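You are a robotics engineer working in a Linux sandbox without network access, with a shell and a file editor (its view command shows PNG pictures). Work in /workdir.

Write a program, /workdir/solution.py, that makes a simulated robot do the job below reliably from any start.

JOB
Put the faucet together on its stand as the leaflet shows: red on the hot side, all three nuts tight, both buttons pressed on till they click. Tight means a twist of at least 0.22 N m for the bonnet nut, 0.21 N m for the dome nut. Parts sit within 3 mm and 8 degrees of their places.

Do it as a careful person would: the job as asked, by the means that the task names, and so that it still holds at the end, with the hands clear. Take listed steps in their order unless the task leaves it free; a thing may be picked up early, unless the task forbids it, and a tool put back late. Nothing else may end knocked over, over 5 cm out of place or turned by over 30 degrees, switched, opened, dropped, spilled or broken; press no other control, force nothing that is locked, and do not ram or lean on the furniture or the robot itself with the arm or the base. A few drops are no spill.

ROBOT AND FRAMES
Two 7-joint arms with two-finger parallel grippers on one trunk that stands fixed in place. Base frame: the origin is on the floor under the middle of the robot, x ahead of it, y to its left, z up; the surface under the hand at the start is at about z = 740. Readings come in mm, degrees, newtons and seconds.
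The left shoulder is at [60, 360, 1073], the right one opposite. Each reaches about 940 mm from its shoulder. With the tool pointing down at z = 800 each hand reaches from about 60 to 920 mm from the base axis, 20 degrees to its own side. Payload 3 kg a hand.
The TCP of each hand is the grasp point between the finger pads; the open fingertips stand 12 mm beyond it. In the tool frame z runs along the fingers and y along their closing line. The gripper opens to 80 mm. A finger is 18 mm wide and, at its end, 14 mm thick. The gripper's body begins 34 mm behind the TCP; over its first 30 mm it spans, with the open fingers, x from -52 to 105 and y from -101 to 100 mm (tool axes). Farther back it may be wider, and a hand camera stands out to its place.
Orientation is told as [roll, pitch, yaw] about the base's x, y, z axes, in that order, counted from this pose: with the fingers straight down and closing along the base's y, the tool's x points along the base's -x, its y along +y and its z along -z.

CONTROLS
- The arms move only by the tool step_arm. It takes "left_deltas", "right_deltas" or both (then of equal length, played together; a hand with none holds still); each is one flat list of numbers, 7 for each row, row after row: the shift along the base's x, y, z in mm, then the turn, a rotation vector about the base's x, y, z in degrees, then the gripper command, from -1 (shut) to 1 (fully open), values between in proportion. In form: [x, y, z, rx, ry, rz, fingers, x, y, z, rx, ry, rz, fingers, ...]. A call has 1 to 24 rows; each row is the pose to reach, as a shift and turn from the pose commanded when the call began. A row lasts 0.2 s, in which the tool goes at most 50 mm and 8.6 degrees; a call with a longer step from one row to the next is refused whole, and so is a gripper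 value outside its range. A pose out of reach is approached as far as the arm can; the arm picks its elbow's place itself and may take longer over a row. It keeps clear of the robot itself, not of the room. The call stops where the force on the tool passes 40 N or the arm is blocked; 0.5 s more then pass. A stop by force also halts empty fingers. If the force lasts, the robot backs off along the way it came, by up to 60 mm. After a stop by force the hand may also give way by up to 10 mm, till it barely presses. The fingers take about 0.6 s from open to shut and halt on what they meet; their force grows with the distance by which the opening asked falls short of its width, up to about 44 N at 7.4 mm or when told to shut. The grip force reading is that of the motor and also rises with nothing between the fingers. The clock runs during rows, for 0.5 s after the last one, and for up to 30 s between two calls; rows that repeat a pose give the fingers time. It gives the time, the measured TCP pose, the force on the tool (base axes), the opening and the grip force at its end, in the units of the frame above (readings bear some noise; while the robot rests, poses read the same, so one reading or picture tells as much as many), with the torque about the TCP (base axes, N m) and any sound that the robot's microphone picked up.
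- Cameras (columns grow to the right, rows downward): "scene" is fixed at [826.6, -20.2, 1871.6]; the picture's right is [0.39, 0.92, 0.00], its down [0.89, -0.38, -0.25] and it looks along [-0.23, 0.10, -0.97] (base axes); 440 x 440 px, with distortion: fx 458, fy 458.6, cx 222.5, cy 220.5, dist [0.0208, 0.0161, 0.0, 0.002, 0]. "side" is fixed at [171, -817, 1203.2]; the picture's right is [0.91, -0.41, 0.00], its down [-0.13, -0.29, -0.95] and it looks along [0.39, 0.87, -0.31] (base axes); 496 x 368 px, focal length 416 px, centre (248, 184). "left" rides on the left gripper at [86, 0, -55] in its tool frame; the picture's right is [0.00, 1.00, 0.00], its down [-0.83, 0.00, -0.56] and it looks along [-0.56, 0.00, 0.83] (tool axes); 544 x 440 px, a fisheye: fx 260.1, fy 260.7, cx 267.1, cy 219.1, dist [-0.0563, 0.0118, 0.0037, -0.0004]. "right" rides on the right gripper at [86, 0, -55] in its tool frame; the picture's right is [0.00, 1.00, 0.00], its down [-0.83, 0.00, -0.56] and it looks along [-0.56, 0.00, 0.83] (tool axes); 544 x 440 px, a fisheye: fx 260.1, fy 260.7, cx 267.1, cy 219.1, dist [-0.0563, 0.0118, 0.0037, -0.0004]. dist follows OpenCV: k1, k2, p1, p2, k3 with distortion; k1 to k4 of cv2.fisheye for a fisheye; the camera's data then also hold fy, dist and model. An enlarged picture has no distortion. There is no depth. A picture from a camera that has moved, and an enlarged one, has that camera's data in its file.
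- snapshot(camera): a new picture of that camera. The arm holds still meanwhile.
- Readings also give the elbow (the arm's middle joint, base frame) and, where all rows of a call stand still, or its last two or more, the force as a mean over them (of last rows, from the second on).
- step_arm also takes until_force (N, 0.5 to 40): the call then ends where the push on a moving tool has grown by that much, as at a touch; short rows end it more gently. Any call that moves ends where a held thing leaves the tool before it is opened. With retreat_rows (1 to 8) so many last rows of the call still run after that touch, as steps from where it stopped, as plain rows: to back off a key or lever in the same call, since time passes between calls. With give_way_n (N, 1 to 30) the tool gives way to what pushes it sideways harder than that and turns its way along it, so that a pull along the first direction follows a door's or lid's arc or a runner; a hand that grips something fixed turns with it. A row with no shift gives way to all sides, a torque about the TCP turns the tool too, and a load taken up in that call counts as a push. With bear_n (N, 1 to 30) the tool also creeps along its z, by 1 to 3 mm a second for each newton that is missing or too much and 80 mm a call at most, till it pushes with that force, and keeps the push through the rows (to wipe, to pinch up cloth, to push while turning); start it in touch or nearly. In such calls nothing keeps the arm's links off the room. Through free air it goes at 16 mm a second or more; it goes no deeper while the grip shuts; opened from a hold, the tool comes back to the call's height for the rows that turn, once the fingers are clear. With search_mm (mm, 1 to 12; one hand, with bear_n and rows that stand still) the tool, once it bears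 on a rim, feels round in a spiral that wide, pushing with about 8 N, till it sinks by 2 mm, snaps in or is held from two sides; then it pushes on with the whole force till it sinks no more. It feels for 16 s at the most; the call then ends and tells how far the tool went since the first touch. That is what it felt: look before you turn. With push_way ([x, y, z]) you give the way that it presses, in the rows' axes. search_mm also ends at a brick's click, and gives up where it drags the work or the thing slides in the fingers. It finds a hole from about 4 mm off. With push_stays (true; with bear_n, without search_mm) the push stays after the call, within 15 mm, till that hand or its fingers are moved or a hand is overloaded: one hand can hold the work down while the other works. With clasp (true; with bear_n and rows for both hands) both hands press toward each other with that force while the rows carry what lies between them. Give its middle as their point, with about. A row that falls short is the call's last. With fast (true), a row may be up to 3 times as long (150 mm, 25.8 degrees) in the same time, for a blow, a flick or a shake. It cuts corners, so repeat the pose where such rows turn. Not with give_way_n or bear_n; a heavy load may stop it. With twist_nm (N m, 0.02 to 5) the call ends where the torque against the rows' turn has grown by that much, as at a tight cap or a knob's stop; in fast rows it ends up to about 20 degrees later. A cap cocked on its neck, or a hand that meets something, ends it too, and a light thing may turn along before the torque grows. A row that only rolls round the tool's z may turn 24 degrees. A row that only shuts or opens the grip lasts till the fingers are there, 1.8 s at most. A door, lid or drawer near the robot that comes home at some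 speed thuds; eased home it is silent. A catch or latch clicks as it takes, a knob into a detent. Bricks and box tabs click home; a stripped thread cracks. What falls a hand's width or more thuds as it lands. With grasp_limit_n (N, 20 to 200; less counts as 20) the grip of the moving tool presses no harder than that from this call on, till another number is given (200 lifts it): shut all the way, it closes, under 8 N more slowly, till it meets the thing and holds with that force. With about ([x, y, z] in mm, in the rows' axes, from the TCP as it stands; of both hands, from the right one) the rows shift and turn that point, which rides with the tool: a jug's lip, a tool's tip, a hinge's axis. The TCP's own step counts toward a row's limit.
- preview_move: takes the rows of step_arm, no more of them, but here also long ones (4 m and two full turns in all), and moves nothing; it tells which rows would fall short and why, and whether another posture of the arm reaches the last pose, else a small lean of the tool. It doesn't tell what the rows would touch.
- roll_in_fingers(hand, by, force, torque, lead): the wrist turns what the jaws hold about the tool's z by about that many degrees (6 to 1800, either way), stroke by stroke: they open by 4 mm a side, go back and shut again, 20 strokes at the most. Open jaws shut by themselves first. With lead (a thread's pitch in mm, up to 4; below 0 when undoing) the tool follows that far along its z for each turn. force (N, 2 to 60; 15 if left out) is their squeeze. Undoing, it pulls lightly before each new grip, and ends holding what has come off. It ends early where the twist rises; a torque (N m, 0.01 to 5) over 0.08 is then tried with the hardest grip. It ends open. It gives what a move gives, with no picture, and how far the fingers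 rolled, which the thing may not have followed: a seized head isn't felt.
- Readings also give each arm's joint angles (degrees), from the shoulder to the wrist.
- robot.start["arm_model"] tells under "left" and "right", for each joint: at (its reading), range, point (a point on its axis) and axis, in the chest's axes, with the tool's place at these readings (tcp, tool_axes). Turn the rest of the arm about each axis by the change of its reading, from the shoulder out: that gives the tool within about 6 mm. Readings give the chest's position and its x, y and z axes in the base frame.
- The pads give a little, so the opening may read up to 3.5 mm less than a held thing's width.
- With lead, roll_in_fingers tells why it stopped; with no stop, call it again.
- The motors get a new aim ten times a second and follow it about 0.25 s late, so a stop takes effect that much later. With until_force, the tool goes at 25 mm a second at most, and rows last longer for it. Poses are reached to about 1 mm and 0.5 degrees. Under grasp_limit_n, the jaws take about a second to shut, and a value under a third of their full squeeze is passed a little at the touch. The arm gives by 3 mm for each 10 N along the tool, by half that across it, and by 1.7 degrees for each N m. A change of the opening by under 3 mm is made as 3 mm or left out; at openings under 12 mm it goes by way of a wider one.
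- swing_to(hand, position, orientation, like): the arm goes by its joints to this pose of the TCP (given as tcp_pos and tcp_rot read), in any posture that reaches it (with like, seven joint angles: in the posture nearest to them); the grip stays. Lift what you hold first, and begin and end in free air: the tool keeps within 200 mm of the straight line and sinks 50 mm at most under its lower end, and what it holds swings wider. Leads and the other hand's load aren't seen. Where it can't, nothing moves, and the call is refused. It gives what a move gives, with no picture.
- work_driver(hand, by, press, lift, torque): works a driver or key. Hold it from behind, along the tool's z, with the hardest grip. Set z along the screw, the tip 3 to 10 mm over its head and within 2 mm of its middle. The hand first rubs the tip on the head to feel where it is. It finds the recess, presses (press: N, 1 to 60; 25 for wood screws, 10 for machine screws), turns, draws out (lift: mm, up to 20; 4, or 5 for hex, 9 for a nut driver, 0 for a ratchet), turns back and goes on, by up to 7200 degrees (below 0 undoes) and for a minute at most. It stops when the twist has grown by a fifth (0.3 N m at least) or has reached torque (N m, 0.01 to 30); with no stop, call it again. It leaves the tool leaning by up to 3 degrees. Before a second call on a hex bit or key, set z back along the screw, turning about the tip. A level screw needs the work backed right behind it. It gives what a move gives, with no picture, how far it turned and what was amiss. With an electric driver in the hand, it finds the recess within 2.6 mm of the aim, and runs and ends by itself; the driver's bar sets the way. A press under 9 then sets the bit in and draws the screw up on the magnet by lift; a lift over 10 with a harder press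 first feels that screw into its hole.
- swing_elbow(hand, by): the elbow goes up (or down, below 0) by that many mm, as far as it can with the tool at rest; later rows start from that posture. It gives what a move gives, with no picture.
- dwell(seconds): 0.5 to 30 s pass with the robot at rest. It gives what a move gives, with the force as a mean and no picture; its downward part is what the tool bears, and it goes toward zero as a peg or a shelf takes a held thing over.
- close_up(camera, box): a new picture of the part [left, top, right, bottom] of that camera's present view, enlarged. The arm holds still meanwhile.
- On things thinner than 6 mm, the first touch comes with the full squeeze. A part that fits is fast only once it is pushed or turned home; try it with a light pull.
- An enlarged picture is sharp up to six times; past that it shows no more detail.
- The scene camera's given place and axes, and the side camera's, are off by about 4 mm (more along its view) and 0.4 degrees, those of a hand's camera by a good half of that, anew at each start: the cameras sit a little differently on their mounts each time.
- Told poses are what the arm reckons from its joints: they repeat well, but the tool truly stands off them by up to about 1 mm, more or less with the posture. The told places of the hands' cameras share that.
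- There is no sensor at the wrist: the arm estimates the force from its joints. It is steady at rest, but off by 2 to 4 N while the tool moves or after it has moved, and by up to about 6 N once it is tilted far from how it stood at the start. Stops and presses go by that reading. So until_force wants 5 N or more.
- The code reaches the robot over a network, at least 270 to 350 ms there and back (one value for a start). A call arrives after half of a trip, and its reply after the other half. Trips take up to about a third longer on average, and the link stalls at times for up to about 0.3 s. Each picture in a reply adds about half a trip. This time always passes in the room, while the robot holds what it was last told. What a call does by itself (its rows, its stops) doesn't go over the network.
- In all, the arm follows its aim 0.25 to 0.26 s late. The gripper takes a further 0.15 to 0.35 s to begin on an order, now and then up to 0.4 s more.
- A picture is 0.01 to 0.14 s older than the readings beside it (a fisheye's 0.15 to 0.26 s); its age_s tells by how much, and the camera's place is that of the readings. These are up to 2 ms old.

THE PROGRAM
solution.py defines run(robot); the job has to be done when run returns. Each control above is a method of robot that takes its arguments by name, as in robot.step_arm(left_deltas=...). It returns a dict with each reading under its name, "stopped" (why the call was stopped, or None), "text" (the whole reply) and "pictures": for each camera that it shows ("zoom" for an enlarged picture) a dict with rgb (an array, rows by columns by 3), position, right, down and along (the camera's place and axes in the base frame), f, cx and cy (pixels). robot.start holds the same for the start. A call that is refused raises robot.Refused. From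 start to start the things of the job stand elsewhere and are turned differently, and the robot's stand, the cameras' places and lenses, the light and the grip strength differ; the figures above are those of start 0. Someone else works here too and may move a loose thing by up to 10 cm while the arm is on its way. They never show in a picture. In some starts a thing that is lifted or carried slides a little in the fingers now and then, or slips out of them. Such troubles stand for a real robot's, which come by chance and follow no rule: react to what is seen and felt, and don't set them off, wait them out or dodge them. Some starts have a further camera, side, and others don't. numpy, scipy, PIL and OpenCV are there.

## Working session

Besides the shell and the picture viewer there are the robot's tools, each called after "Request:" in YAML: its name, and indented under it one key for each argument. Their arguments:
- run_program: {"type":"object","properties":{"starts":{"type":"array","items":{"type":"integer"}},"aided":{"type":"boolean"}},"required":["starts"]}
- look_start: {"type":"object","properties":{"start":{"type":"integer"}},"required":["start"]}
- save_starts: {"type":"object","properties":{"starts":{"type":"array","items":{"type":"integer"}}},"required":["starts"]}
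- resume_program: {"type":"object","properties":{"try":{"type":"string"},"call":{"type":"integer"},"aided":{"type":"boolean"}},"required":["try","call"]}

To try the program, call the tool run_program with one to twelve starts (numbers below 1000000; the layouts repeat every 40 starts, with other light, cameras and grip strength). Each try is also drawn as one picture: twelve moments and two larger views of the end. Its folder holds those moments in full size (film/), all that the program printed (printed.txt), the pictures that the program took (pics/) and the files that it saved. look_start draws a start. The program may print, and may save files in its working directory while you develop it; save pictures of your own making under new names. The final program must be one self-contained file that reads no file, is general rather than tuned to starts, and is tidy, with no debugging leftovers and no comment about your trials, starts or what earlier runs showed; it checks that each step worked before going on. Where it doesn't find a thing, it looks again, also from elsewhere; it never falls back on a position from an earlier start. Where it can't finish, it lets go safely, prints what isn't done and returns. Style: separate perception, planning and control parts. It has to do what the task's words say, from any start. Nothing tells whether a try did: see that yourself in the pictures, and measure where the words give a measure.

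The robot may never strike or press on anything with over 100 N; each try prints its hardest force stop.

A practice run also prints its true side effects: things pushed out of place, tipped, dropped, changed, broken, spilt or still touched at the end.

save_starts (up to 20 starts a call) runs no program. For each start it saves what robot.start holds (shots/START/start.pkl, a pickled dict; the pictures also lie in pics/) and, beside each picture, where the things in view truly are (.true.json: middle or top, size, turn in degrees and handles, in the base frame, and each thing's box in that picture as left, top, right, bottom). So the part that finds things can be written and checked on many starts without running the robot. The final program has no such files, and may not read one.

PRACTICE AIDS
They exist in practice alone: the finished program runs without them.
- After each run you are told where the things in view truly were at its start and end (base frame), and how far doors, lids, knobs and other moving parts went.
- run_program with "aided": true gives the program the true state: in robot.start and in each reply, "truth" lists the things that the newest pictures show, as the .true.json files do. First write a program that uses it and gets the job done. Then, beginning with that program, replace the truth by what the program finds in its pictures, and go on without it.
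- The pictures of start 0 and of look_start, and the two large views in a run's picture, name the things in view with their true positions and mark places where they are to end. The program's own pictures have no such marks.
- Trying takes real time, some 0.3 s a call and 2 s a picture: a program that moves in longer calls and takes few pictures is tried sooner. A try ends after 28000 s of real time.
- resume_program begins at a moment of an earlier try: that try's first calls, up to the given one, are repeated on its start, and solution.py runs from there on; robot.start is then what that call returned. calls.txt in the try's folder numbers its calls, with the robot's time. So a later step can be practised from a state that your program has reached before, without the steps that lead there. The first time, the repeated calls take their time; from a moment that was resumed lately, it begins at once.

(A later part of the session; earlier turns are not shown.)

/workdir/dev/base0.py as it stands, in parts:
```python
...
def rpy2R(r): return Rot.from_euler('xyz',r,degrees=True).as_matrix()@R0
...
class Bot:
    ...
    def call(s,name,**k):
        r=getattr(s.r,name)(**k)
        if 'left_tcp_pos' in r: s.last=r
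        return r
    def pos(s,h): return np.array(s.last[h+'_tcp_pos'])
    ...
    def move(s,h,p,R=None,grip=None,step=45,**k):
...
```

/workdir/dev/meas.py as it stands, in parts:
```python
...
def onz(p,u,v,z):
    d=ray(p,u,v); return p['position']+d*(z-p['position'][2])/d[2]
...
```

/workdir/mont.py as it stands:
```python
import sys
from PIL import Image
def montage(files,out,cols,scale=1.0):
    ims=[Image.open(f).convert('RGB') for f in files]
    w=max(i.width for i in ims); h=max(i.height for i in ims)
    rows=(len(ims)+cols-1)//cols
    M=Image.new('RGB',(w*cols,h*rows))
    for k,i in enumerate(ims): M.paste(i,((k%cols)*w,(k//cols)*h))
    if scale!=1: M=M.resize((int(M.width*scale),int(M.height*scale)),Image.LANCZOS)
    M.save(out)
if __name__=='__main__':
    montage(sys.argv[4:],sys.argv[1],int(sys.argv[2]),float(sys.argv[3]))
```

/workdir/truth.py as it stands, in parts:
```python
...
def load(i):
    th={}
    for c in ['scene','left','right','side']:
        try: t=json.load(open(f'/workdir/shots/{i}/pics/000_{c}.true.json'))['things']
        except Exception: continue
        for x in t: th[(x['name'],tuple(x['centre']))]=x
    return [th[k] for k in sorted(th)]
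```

Request:
run_program:
  starts: [0]
  aided: true

```text
start 0: the program ran to its end; ended at 33 s after 25 calls; force stops 0; side effects: none; picture: runs/007_start0/film.png
truly, at the start (base frame, mm): deck gasket middle [729.0, 328.0, 759.0], turned -94.0 degrees; deck plate middle [539.0, 391.0, 747.0], turned 46.0 degrees; valve seat middle [673.0, 426.0, 745.0], turned 22.0 degrees; red cartridge middle [468.0, 116.0, 770.0], turned -121.0 degrees; trim sleeve middle [666.0, -260.0, 755.0], turned 88.0 degrees; faucet handle middle [392.0, -95.0, 752.0], turned -36.0 degrees; valve seat middle [560.0, 262.0, 745.0], turned 29.0 degrees; blue cartridge middle [645.0, -94.0, 770.0], turned 158.0 degrees; trim sleeve middle [747.0, -335.0, 755.0], turned 8.0 degrees; faucet handle middle [585.0, -205.0, 752.0], turned 114.0 degrees; faucet spout middle [720.0, 98.0, 753.0], turned 54.0 degrees; lift rod middle [815.0, -111.0, 810.0], turned -61.0 degrees; bonnet nut middle [387.0, 250.0, 748.0], turned -113.0 degrees; red index button middle [513.0, 84.0, 745.0], turned 154.0 degrees; bonnet nut middle [830.0, 103.0, 748.0], turned -7.0 degrees; blue index button middle [443.0, 40.0, 745.0], turned 124.0 degrees
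truly, at the end (base frame, mm): deck gasket middle [628.0, 49.0, 851.0], turned -89.0 degrees; deck plate middle [539.0, 391.0, 747.0], turned 46.0 degrees; valve seat middle [673.0, 426.0, 745.0], turned 22.0 degrees; red cartridge middle [468.0, 116.0, 770.0], turned -121.0 degrees; trim sleeve middle [666.0, -260.0, 755.0], turned 88.0 degrees; faucet handle middle [392.0, -95.0, 752.0], turned -36.0 degrees; valve seat middle [560.0, 262.0, 745.0], turned 29.0 degrees; blue cartridge middle [645.0, -94.0, 770.0], turned 158.0 degrees; trim sleeve middle [747.0, -335.0, 755.0], turned 8.0 degrees; faucet handle middle [585.0, -205.0, 752.0], turned 114.0 degrees; faucet spout middle [720.0, 98.0, 753.0], turned 54.0 degrees; lift rod middle [815.0, -111.0, 810.0], turned -61.0 degrees; bonnet nut middle [387.0, 250.0, 748.0], turned -113.0 degrees; red index button middle [513.0, 84.0, 745.0], turned 154.0 degrees; bonnet nut middle [830.0, 103.0, 748.0], turned -7.0 degrees; blue index button middle [443.0, 40.0, 745.0], turned 124.0 degrees
above 12.1 [728.6, 328.7, 788.4] [0.1, 0.4, 86.0] F [0.1, -0.7, -0.1] T [0.0, -0.06, 0.14] open 71.0 0.0 None []
at 13.2 [729.5, 327.7, 763.0] [0.0, -0.1, 85.9] F [-1.4, -0.6, 0.7] T [-0.11, -0.17, 0.11] open 71.0 0.0 None []
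gripped 15.3 [729.0, 328.2, 762.6] [0.0, -0.1, 85.9] F [-1.4, -0.9, 0.9] T [-0.05, -0.16, 0.22] open 54.7 16.8 None []
   truth deck gasket [([730.0, 328.0, 927.0], -94.0, 0, [926.0, 929.0])]
hover 23.0 [626.4, 50.3, 880.0] [0.0, -0.1, 90.2] F [-0.6, 0.2, -0.1] T [-0.12, -0.08, 0.21] open 54.7 17.1 None []
   truth deck gasket [([627.0, 50.0, 877.0], -89.0, 0, [875.0, 879.0])]
down 27.2 [628.4, 49.4, 854.1] [0.0, -0.1, 90.2] F [3.8, -1.7, -4.2] T [-0.22, -0.11, 0.18] open 54.7 17.0 stopped in row 7 (left hand): the force on the tool changed by as much as was asked; the commanded pose now lies on the row's line, as far along as the tool got ["stopped in row 7 (left hand): the force on the tool changed by as much as was asked; the commanded pose now lies on the row's line, as far along as the tool got"]
   truth deck gasket [([628.0, 49.0, 851.0], -89.0, 0, [850.0, 853.0])]
   truth deck gasket [([628.0, 49.0, 851.0], -89.0, 0, [850.0, 853.0])]
```

```bash
cd /workdir; d=$(ls -d runs/* | tail -1); python3 mont.py /tmp/m1.png 4 0.7 $d/{gasket_held,gasket_hover,a1,a2}.png
```

```text
(no output)
```

View /tmp/m1.png

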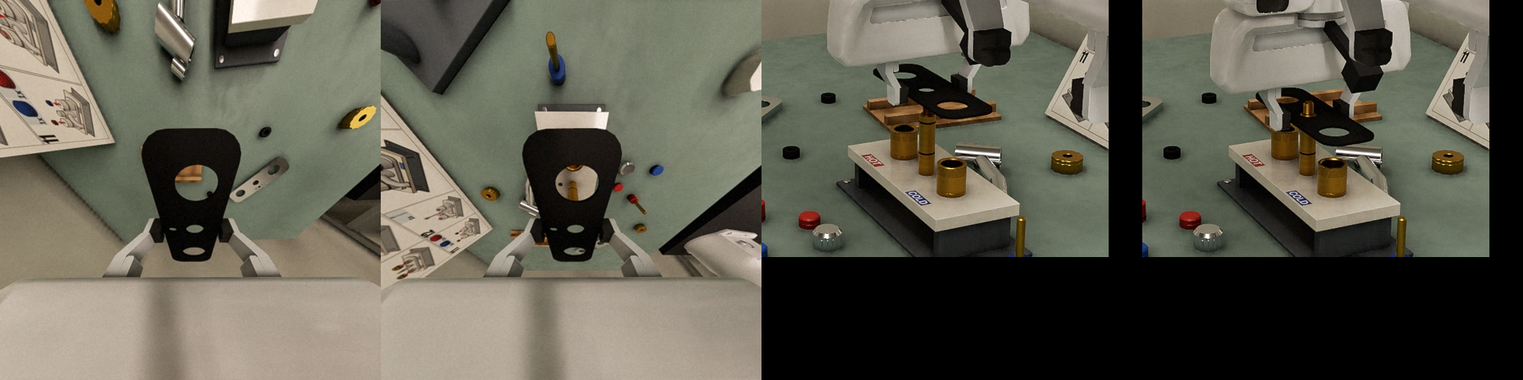

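```bash
cd /workdir/dev && cat > e4.py <<'EOF'
def run(robot):
    b=Bot(robot); h='left'
    cmd=b.pos(h).copy(); Rc=b.R(h)
    def go(p,R=None,n=None,hold=0,tag='',**k):
        nonlocal cmd,Rc
        d=np.array(p,float)-cmd; rv=np.zeros(3) if R is None else Rot.from_matrix(R@Rc.T).as_rotvec(degrees=True)
        n=n or int(max(1,np.ceil(np.linalg.norm(d)/45),np.ceil(np.linalg.norm(rv)/8)))
        rows=[]
        for i in list(range(1,n+1))+[n]*hold: rows+=list(d*i/n)+list(rv*i/n)+[1]
        r=b.call('step_arm',left_deltas=[float(x) for x in rows],**k)
        cmd=np.array(p,float); Rc=R if R is not None else Rc
        print(tag,d.round(1),'err',(b.pos(h)-cmd).round(1),Rot.from_matrix(b.R(h)@Rc.T).as_rotvec(degrees=True).round(1),r['left_force'],r['clock'],r['stopped'])
    def dw():
        r=b.call('dwell',seconds=1); print('   dwell err',(b.pos(h)-cmd).round(1),Rot.from_matrix(b.R(h)@Rc.T).as_rotvec(degrees=True).round(1),r['left_force'])
    b.move('right',[450,-400,1050],rpy2R([0,0,0]))
    R=rpy2R([0,0,90])
    go([625,50,1000],R);dw();dw()
    go([625,50,960]);dw()
    go([625,50,950],n=2);dw()
    go([625,50,940],n=2,hold=3);dw()
    go([625,50,930],n=5,until_force=8);dw()
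    go([625,50,920],n=5,until_force=8);dw()
    go([625,50,915],n=5);
    go([625,50,910],n=5);
    go([625.5,50,910]);dw()
    go([626,50,910]);dw()
    go([626,50.5,910]);dw()
    go([626,51,910]);dw()
    go([625,50,910]);dw()
    go([625,50,950]);dw()
    go([625,50,930],n=5);dw()
    go([525,150,930]);dw()
    go([525,150,830]);dw()
    go([525,150,810],n=2);dw()
EOF
cat base0.py e4.py > ../solution.py
```

```text
(no output)
```

Request:
run_program:
  starts: [20000]

```text
start 20000: the program ran to its end; ended at 62 s after 36 calls; force stops 0; side effects: none; picture: runs/008_start20000/film.png
truly, at the start (base frame, mm): deck gasket middle [729.0, 328.0, 759.0], turned -94.0 degrees; deck plate middle [539.0, 391.0, 747.0], turned 46.0 degrees; valve seat middle [673.0, 426.0, 745.0], turned 22.0 degrees; red cartridge middle [468.0, 116.0, 770.0], turned -121.0 degrees; trim sleeve middle [666.0, -260.0, 755.0], turned 88.0 degrees; faucet handle middle [392.0, -95.0, 752.0], turned -36.0 degrees; valve seat middle [560.0, 262.0, 745.0], turned 29.0 degrees; blue cartridge middle [645.0, -94.0, 770.0], turned 158.0 degrees; trim sleeve middle [747.0, -335.0, 755.0], turned 8.0 degrees; faucet handle middle [585.0, -205.0, 752.0], turned 114.0 degrees; faucet spout middle [720.0, 98.0, 753.0], turned 54.0 degrees; lift rod middle [815.0, -111.0, 810.0], turned -61.0 degrees; bonnet nut middle [387.0, 250.0, 748.0], turned -113.0 degrees; red index button middle [513.0, 84.0, 745.0], turned 154.0 degrees; bonnet nut middle [830.0, 103.0, 748.0], turned -7.0 degrees; blue index button middle [443.0, 40.0, 745.0], turned 124.0 degrees
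truly, at the end (base frame, mm): deck gasket middle [729.0, 328.0, 759.0], turned -94.0 degrees; deck plate middle [539.0, 391.0, 747.0], turned 46.0 degrees; valve seat middle [673.0, 426.0, 745.0], turned 22.0 degrees; red cartridge middle [468.0, 116.0, 770.0], turned -121.0 degrees; trim sleeve middle [666.0, -260.0, 755.0], turned 88.0 degrees; faucet handle middle [392.0, -95.0, 752.0], turned -36.0 degrees; valve seat middle [560.0, 262.0, 745.0], turned 29.0 degrees; blue cartridge middle [645.0, -94.0, 770.0], turned 158.0 degrees; trim sleeve middle [747.0, -335.0, 755.0], turned 8.0 degrees; faucet handle middle [585.0, -205.0, 752.0], turned 114.0 degrees; faucet spout middle [720.0, 98.0, 753.0], turned 54.0 degrees; lift rod middle [815.0, -111.0, 810.0], turned -61.0 degrees; bonnet nut middle [387.0, 250.0, 748.0], turned -113.0 degrees; red index button middle [513.0, 84.0, 745.0], turned 154.0 degrees; bonnet nut middle [830.0, 103.0, 748.0], turned -7.0 degrees; blue index button middle [443.0, 40.0, 745.0], turned 124.0 degrees
 [  73.9 -364.9  -77.9] err [-0.8 -0.4 -0.3] [0.2 0.3 0.1] [-0.4, -0.7, 0.8] 6.5 None
   dwell err [-0.4  0.3 -0.3] [0.1 0.2 0. ] [-0.6, -1.0, 1.1]
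   dwell err [-0.4  0.3 -0.3] [0.1 0.2 0. ] [-0.6, -1.0, 1.1]
 [  0.   0. -40.] err [-0.5 -0.1  1.2] [0. 0. 0.] [0.2, 0.3, 1.2] 11.2 None
   dwell err [-0.5  0.1  0.6] [0.1 0.1 0. ] [0.3, 0.1, 0.7]
 [  0.   0. -10.] err [-0.5 -0.1 -0.1] [0.1 0.1 0. ] [0.0, -0.7, 0.0] 14.3 None
   dwell err [-0.5 -0.1  0.1] [0.1 0.1 0. ] [0.0, -0.7, -0.1]
 [  0.   0. -10.] err [-0.5  0.3  0.4] [0.1 0.1 0. ] [0.3, -0.3, 0.7] 18.0 None
   dwell err [-0.5  0.3  0.4] [0.1 0.1 0. ] [0.4, -0.2, 0.7]
 [  0.   0. -10.] err [-0.3  0.1 -0.1] [0.1 0.1 0. ] [1.1, 1.0, 1.2] 21.8 None
   dwell err [-0.2  0.   0.1] [0.1 0.1 0. ] [1.2, 1.0, 1.2]
 [  0.   0. -10.] err [ 0.1  0.  -0.1] [0.1 0.1 0. ] [-1.1, -1.5, -1.0] 25.5 None
   dwell err [ 0.1 -0.1  0.1] [0.1 0.1 0. ] [-1.0, -1.5, -1.1]
 [ 0.  0. -5.] err [ 0.1 -0.3 -0.2] [0.1 0.1 0. ] [-1.4, 0.0, -1.0] 29.2 None
 [ 0.  0. -5.] err [-0.3 -0.5  0.1] [0.1 0.1 0. ] [0.1, -1.4, 0.8] 31.0 None
 [0.5 0.  0. ] err [-0.7 -0.5  0.3] [0.1 0.1 0. ] [0.1, -1.3, 0.7] 32.1 None
   dwell err [-0.7 -0.5  0.3] [0.1 0.1 0. ] [0.1, -1.4, 0.7]
 [0.5 0.  0. ] err [0.2 0.5 0.3] [0.1 0.1 0. ] [0.0, -2.2, 0.2] 35.0 None
   dwell err [0.1 0.4 0.2] [0.1 0.1 0. ] [0.1, -2.2, 0.1]
 [0.  0.5 0. ] err [ 0.1 -0.1  0.2] [0.1 0.1 0. ] [0.1, -2.2, 0.1] 37.9 None
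   dwell err [ 0.1 -0.1  0.2] [0.1 0.1 0. ] [0.0, -2.2, 0.2]
 [0.  0.5 0. ] err [-0.7  0.8 -0.1] [0.1 0.1 0. ] [0.6, -0.8, 0.0] 40.8 None
   dwell err [-0.6  0.7  0. ] [0.1 0.1 0. ] [0.6, -0.9, 0.0]
 [-1. -1.  0.] err [ 0.  -0.1  0.3] [0.1 0.1 0. ] [1.2, -1.9, -0.1] 43.7 None
   dwell err [0.  0.  0.2] [0.1 0.1 0. ] [1.2, -1.8, 0.0]
 [ 0.  0. 40.] err [-0.3  0.6  0.1] [ 0.1 -0.   0. ] [0.1, -1.0, -1.6] 46.6 None
   dwell err [-0.2  0.3 -0.2] [0.1 0.1 0. ] [-0.8, -0.1, -0.7]
 [  0.   0. -20.] err [0.1 0.2 0.2] [0.1 0.1 0. ] [0.4, -1.3, -0.7] 50.3 None
   dwell err [0.2 0.1 0.4] [0.1 0.1 0. ] [0.4, -1.3, -0.6]
 [-100.  100.    0.] err [-0.4  0.1 -0.5] [-0.  -0.1  0. ] [0.0, -1.5, 1.3] 53.8 None
   dwell err [-0.5 -0.2 -0.3] [0.1 0.1 0. ] [-0.4, -0.6, 0.5]
 [   0.    0. -100.] err [-0.5  0.2  0.1] [0.1 0.1 0. ] [-0.4, 0.3, 0.8] 57.1 None
   dwell err [-0.7  0.3  0.2] [0.1 0.1 0. ] [-0.4, 0.4, 0.4]
 [  0.   0. -20.] err [-0.4  0.6  0.3] [0.1 0.1 0. ] [-0.4, -2.1, 1.0] 60.2 None
   dwell err [-0.6  0.3 -0.1] [0.1 0.1 0. ] [0.1, -1.2, 0.9]
```

```bash
cd /workdir/dev && cat > base1.py <<'EOF'
import numpy as np, time, pickle
from PIL import Image
from scipy.spatial.transform import Rotation as Rot
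R0=np.diag([-1.,1,-1])
def rpy2R(r): return Rot.from_euler('xyz',r,degrees=True).as_matrix()@R0
def R2rpy(R): return Rot.from_matrix(R@R0).as_euler('xyz',degrees=True)
def Y(y): return rpy2R([0,0,y])
class Arm:
    last=None
    def __init__(s,robot,h):
        s.r=robot; s.h=h; Arm.last=robot.start; s.p=s.pos; s.Rc=s.R; s.g=1. if s.rd('gripper_force')<3 else -1.
        if s.g>0: s.g=s.rd('opening')/40-1
    def rd(s,k): return Arm.last[s.h+'_'+k]
    @property
    def pos(s): return np.array(s.rd('tcp_pos'))
    @property
    def R(s): return rpy2R(s.rd('tcp_rot'))
    def call(s,name,**k):
        r=getattr(s.r,name)(**k)
        if 'left_tcp_pos' in r: Arm.last=r
        return r
    def move(s,p=None,R=None,w=None,step=45,z=None,n=1,**k):
        if w is not None: s.g=w/40-1
        p=s.p.copy() if p is None else np.array(p,float); R=s.Rc if R is None else R
        if z is not None: p[2]=z
        while True:
            d=p-s.p; rv=Rot.from_matrix(R@s.Rc.T).as_rotvec(degrees=True)
            N=int(max(n,np.ceil(np.linalg.norm(d)/step),np.ceil(np.linalg.norm(rv)/8))); m=min(N,24)
            rows=[]
            for i in range(1,m+1): rows+=list(d*i/N)+list(rv*i/N)+[s.g]
            r=s.call('step_arm',**{s.h+'_deltas':[float(x) for x in rows]},**k)
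            if r['stopped'] or 'bear_n' in k:
                if np.linalg.norm(d)>0.1 and 'bear_n' not in k: u=d/np.linalg.norm(d); s.p=s.p+u*((s.pos-s.p)@u)
                else: s.p=s.pos; s.Rc=s.R
                return r
            s.p=s.p+d*m/N; s.Rc=Rot.from_rotvec(rv*m/N,degrees=True).as_matrix()@s.Rc
            if N<=24: return r
    def swing(s,p,R,like='here'):
        k={} if like is None else dict(like=s.rd('joint angles') if like=='here' else like)
        s.call('swing_to',hand=s.h,position=[float(x) for x in p],orientation=[float(x) for x in R2rpy(R)],**k); s.p=np.array(p,float); s.Rc=R
    def sync(s): s.swing(s.p,s.Rc)
    def brief(s,tag):
        r=Arm.last;h=s.h
        extra=[l for l in r['text'].split('\n') if not l.startswith(('clock','left_','right_','chest','left joints','right joints'))]
        extra=[e[:200].replace("the force on the tool changed by as much as was asked; the commanded pose now lies on the row's line, as far along as the tool got",'F') for e in extra]
        print(tag,r[h+'_tcp_pos'],r[h+'_tcp_rot'],'F',r[h+'_force'],'o',r[h+'_opening'],r[h+'_gripper_force'],*extra)
    def zoom(s,name,P=None,half=60):
        R=s.R; c=s.pos+R@np.array([86,0,-55.]); P=s.pos if P is None else P
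        M=np.array([[0,1,0],[-.8278,0,-.5611],[-.5611,0,.8278]])@R.T
        q=M@(np.array(P)-c); th=np.arctan2(np.hypot(q[0],q[1]),q[2])
        td=th*(1-.0563*th**2+.0118*th**4+.0037*th**6-.0004*th**8)
        u=267.1+260.1*td*q[0]/np.hypot(q[0],q[1]); v=219.1+260.7*td*q[1]/np.hypot(q[0],q[1])
        w=half/np.linalg.norm(q)*260
        p=s.call('close_up',camera=s.h,box=[int(max(0,u-w)),int(max(0,v-w)),int(min(544,u+w)),int(min(440,v+w))])['pictures']['zoom']
        p['tcp']=s.pos;p['R']=R;p['opening']=s.rd('opening'); Image.fromarray(p['rgb']).save(name+'.png'); pickle.dump(p,open(name+'.pkl','wb'))
    def pick(s,x,y,z,yaw,w,lim=200,zs=930):
        s.move(z=max(zs,s.p[2])); s.move([x,y,zs],Y(yaw),min(80,w+16)); s.move(z=z+20); s.move(z=z,step=10)
        s.move(w=0,grasp_limit_n=lim); s.brief('gripped'); s.move(z=zs)
    def down(s,z,f=10):
        s.move(z=z,step=5,until_force=f); s.brief('down')
def side(robot,pic,name=None,near=None,box=[235,160,315,240]):
    r=robot.close_up(camera='side',box=box)
    Image.fromarray(r['pictures']['zoom']['rgb']).save(pic+'.png')
    L=[t for t in r['truth'] if t['name']==name]
    if near is not None: L.sort(key=lambda t:np.linalg.norm(np.array(t['centre'][:2])-near[:2]))
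    print('   truth',pic,name,[(t['centre'],t['yaw'],t['tilt'],t['foot_top_z']) for t in L[:1]])
SX,SY=624.2,50.1
EOF
cat > e5.py <<'EOF'
def run(robot):
    a=Arm(robot,'left'); b=Arm(robot,'right')
    b.move([450,-400,1050],Y(0))
    u=np.array([-np.sin(np.radians(86)),np.cos(np.radians(86))])
    def along(x,y,yaw,o): return x+o*np.cos(np.radians(yaw)),y+o*np.sin(np.radians(yaw))
    a.pick(*along(729,328,86.5,46),766,86.5,55,20)
    a.swing([SX+3.5,SY+46,930],Y(90)); a.move(z=880); a.zoom('gasket_hover',a.pos+[0,-46,-10],110)
    a.down(803); side(robot,'a1','deck gasket')
    a.move(w=68); a.move(z=930); side(robot,'a2','deck gasket')
    a.pick(*along(539,391,46,-46),752,46+180,55) if 0 else None
    a.pick(*along(539,391,46,46),752,46,55); side(robot,'a3','deck plate')
    print(a.rd('wrist_torque'),a.rd('force'))
    a.swing([SX+3.5,SY-46,930],Y(-90)); a.move(z=885); a.zoom('plate_hover',a.pos+[0,46,-10],110); side(robot,'a4','deck plate')
    a.down(803); side(robot,'a5','deck plate')
    a.move(w=68); a.move(z=930); side(robot,'a6','deck plate')
    for k,(x,y,sg) in enumerate([(560,262,1),(673,426,-1)]):
        a.pick(x,y,757.5,-90*sg,20,20)
        a.swing([SX,SY+51*sg,930],Y(-90*sg)); a.move(z=850); a.zoom('seat_hover%d'%k,a.pos+[0,0,-15],50)
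        a.down(825); side(robot,'b%d'%k,'valve seat',a.pos)
        a.move(w=32); a.move(z=930); side(robot,'c%d'%k,'valve seat',a.pos); a.move([SX,SY+51*sg-86*sg,930]); a.zoom('seat_in%d'%k,[SX,SY+51*sg,800],30)
EOF
cat base1.py e5.py > ../solution.py
```

```text
(no output)
```

Request:
run_program:
  starts: [0]
  aided: true

```text
start 0: the program crashed; ended at 95 s after 54 calls; force stops 1, the hardest at 40 N; side effects: fc gasket is still touched; fc plate is still touched; picture: runs/009_start0/film.png
truly, at the start (base frame, mm): deck gasket middle [729.0, 328.0, 759.0], turned -94.0 degrees; deck plate middle [539.0, 391.0, 747.0], turned 46.0 degrees; valve seat middle [673.0, 426.0, 745.0], turned 22.0 degrees; red cartridge middle [468.0, 116.0, 770.0], turned -121.0 degrees; trim sleeve middle [666.0, -260.0, 755.0], turned 88.0 degrees; faucet handle middle [392.0, -95.0, 752.0], turned -36.0 degrees; valve seat middle [560.0, 262.0, 745.0], turned 29.0 degrees; blue cartridge middle [645.0, -94.0, 770.0], turned 158.0 degrees; trim sleeve middle [747.0, -335.0, 755.0], turned 8.0 degrees; faucet handle middle [585.0, -205.0, 752.0], turned 114.0 degrees; faucet spout middle [720.0, 98.0, 753.0], turned 54.0 degrees; lift rod middle [815.0, -111.0, 810.0], turned -61.0 degrees; bonnet nut middle [387.0, 250.0, 748.0], turned -113.0 degrees; red index button middle [513.0, 84.0, 745.0], turned 154.0 degrees; bonnet nut middle [830.0, 103.0, 748.0], turned -7.0 degrees; blue index button middle [443.0, 40.0, 745.0], turned 124.0 degrees
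truly, at the end (base frame, mm): deck gasket middle [669.0, 478.0, 933.0], turned 91.0 degrees; deck plate middle [669.0, 476.0, 941.0], turned 90.0 degrees; valve seat middle [673.0, 426.0, 745.0], turned 22.0 degrees; red cartridge middle [468.0, 116.0, 770.0], turned -121.0 degrees; trim sleeve middle [666.0, -260.0, 755.0], turned 88.0 degrees; faucet handle middle [392.0, -95.0, 752.0], turned -36.0 degrees; valve seat middle [632.0, 300.0, 745.0], turned 28.0 degrees; blue cartridge middle [645.0, -94.0, 770.0], turned 158.0 degrees; trim sleeve middle [747.0, -335.0, 755.0], turned 8.0 degrees; faucet handle middle [585.0, -205.0, 752.0], turned 114.0 degrees; faucet spout middle [720.0, 98.0, 753.0], turned 54.0 degrees; lift rod middle [815.0, -111.0, 810.0], turned -61.0 degrees; bonnet nut middle [387.0, 250.0, 748.0], turned -113.0 degrees; red index button middle [513.0, 84.0, 745.0], turned 154.0 degrees; bonnet nut middle [830.0, 103.0, 748.0], turned -7.0 degrees; blue index button middle [443.0, 40.0, 745.0], turned 124.0 degrees
gripped [731.6, 374.1, 766.2] [0.0, 0.2, 86.5] F [0.3, 0.4, 1.4] o 54.5 16.5
down [627.7, 93.7, 838.9] [-0.1, -0.1, 90.1] F [0.6, -2.8, -2.2] o 54.5 17.4 stopped in row 11 (left hand): F
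   truth a1 deck gasket [([628.0, 51.0, 850.0], -90.0, 22, [816.0, 883.0])]
   truth a2 deck gasket [([628.0, 51.0, 850.0], -90.0, 22, [817.0, 883.0])]
gripped [571.2, 424.1, 752.6] [0.0, 0.2, 45.9] F [0.3, -1.3, 0.2] o 54.5 43.6
   truth a3 deck plate [([539.0, 391.0, 926.0], 45.0, 0, [918.0, 933.0])]
[-0.14, -0.18, 0.16] [-0.5, -0.3, -1.3]
   truth a4 deck plate [([628.0, 50.0, 879.0], -90.0, 0, [871.0, 887.0])]
down [627.5, 3.4, 856.5] [0.0, 0.5, -90.1] F [-1.0, 0.1, -0.8] o 54.5 43.5 stopped in row 8 (left hand): F
   truth a5 deck plate [([628.0, 49.0, 859.0], -90.0, 9, [838.0, 879.0])]
   truth a6 deck plate [([629.0, 49.0, 856.0], -90.0, 10, [835.0, 878.0])]
gripped [559.6, 262.2, 757.8] [-0.2, -0.1, -90.0] F [-0.4, 0.0, 0.4] o 0.0 34.2
down [623.6, 102.4, 839.0] [0.0, 0.0, -90.2] F [-0.4, 0.6, 1.1] o 0.0 34.2 stopped in row 4 (left hand): F
   truth b0 valve seat [([632.0, 300.0, 745.0], 28.0, 0, [740.0, 750.0])]
   truth c0 valve seat [([632.0, 300.0, 745.0], 28.0, 0, [740.0, 750.0])]
gripped [672.8, 425.5, 761.1] [-0.2, 0.3, 90.0] F [-0.3, -0.2, 0.3] o 0.9 0.1 stops so far: 1, the hardest at 40 N
Traceback (most recent call last):
  File "solution.py", line 85, in run
    a.swing([SX,SY+51*sg,930],Y(-90*sg)); a.move(z=850); a.zoom('seat_hover%d'%k,a.pos+[0,0,-15],50)
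    ~~~~~~~^^^^^^^^^^^^^^^^^^^^^^^^^^^^^
  File "solution.py", line 40, in swing
    s.call('swing_to',hand=s.h,position=[float(x) for x in p],orientation=[float(x) for x in R2rpy(R)],**k); s.p=np.array(p,float); s.Rc=R
    ~~~~~~^^^^^^^^^^^^^^^^^^^^^^^^^^^^^^^^^^^^^^^^^^^^^^^^^^^^^^^^^^^^^^^^^^^^^^^^^^^^^^^^^^^^^^^^^^^^^^^^^
  File "solution.py", line 19, in call
    r=getattr(s.r,name)(**k)
Refused: it found no way there; nothing moved
```

```bash
cd /workdir; d=$(ls -d runs/* | tail -1); python3 mont.py /tmp/m1.png 3 1 $d/{gasket_hover,plate_hover,a1}.png
```

```text
(no output)
```

View /tmp/m1.png

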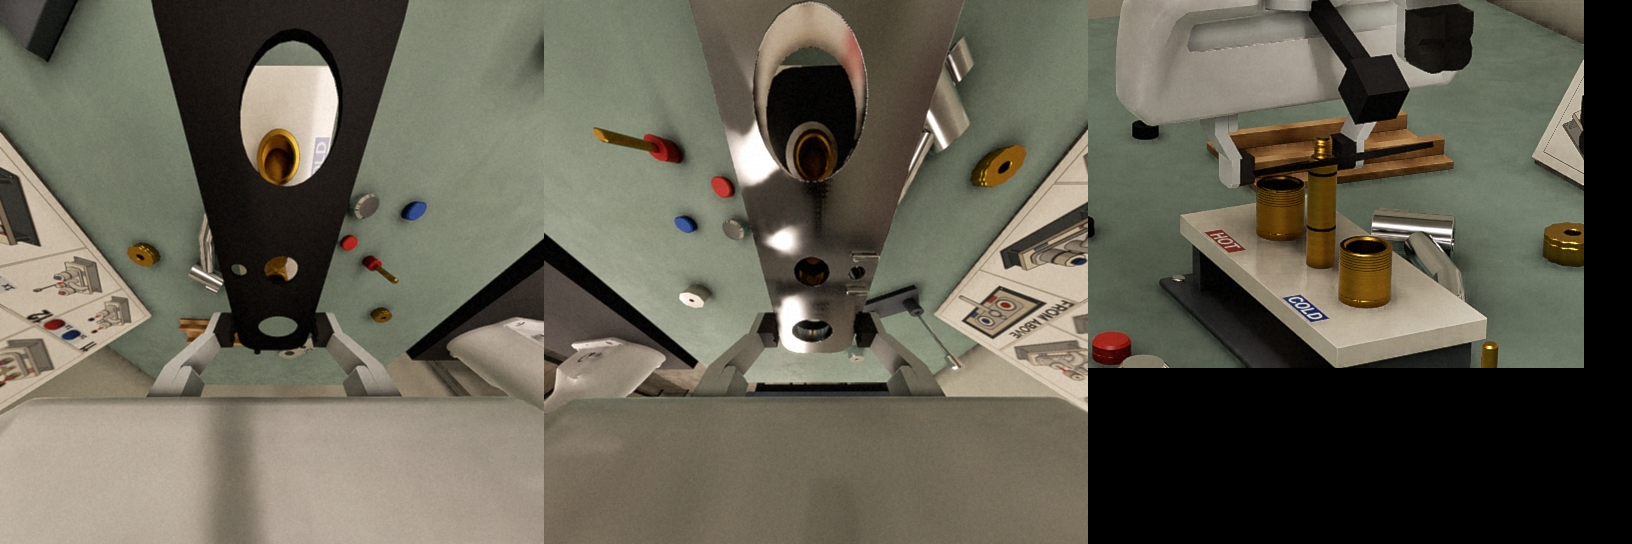

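```bash
cd /workdir/dev && python3 - <<'EOF' > stands.txt
import pickle,numpy as np
from meas import onz
px={0:(217,240),1:(253,233),2:(206,230),3:(204,225),4:(247,228),5:(217,220),6:(193,242),7:(235,212),9:(246,267),10:(224,234),11:(240,241),12:(203,217),13:(253,261),14:(203,230),15:(240,241),16:(268,220),17:(239,211),18:(215,250),19:(208,226)}
out={}
for i,(u,v) in px.items():
    s=pickle.load(open(f'../shots/{i}/start.pkl','rb')); P=onz(s['pictures']['scene'],u,v,825)
    out[round(s['left_tcp_pos'][0]+s['right_tcp_pos'][0])]=(int(P[0]),int(P[1]))
print('STANDS=',out)
EOF
cat stands.txt
cat > e6.py <<'EOF'
import json
def run(robot):
    s=robot.start; key=min(STANDS,key=lambda k:abs(k-s['left_tcp_pos'][0]-s['right_tcp_pos'][0])); sx,sy=STANDS[key]
    A={'left':Arm(robot,'left'),'right':Arm(robot,'right')}; idx=[]; truth={}
    def note(r,tag,a):
        p=r['pictures']['zoom']; idx.append(dict(tag=tag,hand=a.h,tcp=list(a.pos),R=a.R.tolist()))
        for t in r['truth']: truth[(t['name'],tuple(t['centre']))]=t
        idx[-1]['truth']=r['truth']
    def look(a,P,half,tag):
        R=a.R; c=a.pos+R@np.array([86,0,-55.])
        M=np.array([[0,1,0],[-.8278,0,-.5611],[-.5611,0,.8278]])@R.T
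        q=M@(np.array(P)-c); th=np.arctan2(np.hypot(q[0],q[1]),q[2])
        td=th*(1-.0563*th**2+.0118*th**4)
        u=267.1+260.1*td*q[0]/np.hypot(q[0],q[1]); v=219.1+260.7*td*q[1]/np.hypot(q[0],q[1]); w=half/np.linalg.norm(q)*260
        note(robot.close_up(camera=a.h,box=[int(max(0,u-w)),int(max(0,v-w)),int(min(544,u+w)),int(min(440,v+w))]),tag,a)
    def park(a): sg=1 if a.h=='left' else -1; a.move([400,520*sg,1080],Y(0))
    for a in A.values(): park(a)
    for h,a in A.items():
        sg=1 if h=='left' else -1; o=-25
        for x,y in [(500,420),(740,420),(720,140),(500,140)]:
            r=a.move([x,y*sg+o,1060],rpy2R([0,12,0]))
            if np.linalg.norm(a.pos-a.p)>3: print('short',h,a.p,a.pos,r['stopped']); a.p=a.pos; a.Rc=a.R
            note(robot.close_up(camera=h,box=[137,15,397,275]),'survey',a)
        for dx,dy,z,yaw in [(-50,0,980,0),(40,0,920,0),(0,45,920,90),(0,-45,980,90),(0,-45,920,-90),(0,45,980,-90)]:
            r=a.move([sx+dx,sy+dy,z],Y(yaw))
            if np.linalg.norm(a.pos-a.p)>3 or r['stopped']: print('short',h,a.p,a.pos,r['stopped']); a.p=a.pos; a.Rc=a.R
            look(a,[sx,sy,800],110,'cal')
        a.move(R=Y(0)); park(a)
    rng=np.random.default_rng(key)
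    T=sorted(truth.values(),key=lambda t:t['centre'][1])
    for h,a in A.items():
        for t in T:
            c=t['centre']
            if (c[1]>-20)!=(h=='left'): continue
            yaw=rng.uniform(-70,70) if c[0]<780 else rng.uniform(-20,20)
            big=max(t['size'])>100
            r=a.move([c[0]-(30 if c[0]>820 else 0),c[1],920 if big else 900],Y(yaw))
            if np.linalg.norm(a.pos-a.p)>3 or r['stopped']: print('short',h,a.p,a.pos,r['stopped']); a.p=a.pos; a.Rc=a.R
            look(a,c,110 if big else 50,t['name'])
        a.move(z=1000); park(a)
    json.dump(idx,open('index.json','w'))
EOF
cat base1.py stands.txt e6.py > ../solution.py
```

```text
STANDS= {1050: (616, 55), 1092: (632, -43), 990: (620, -99), 1134: (632, 9), 1232: (631, -44), 1163: (624, -6), 1051: (626, 7), 1015: (627, 0), 1183: (627, -103), 1133: (670, 45), 1080: (607, -24), 1116: (683, 55), 1154: (635, -101), 964: (630, 102), 816: (625, -96), 1182: (686, 50), 1038: (621, 104), 1239: (624, 0), 1086: (626, 97)}
```

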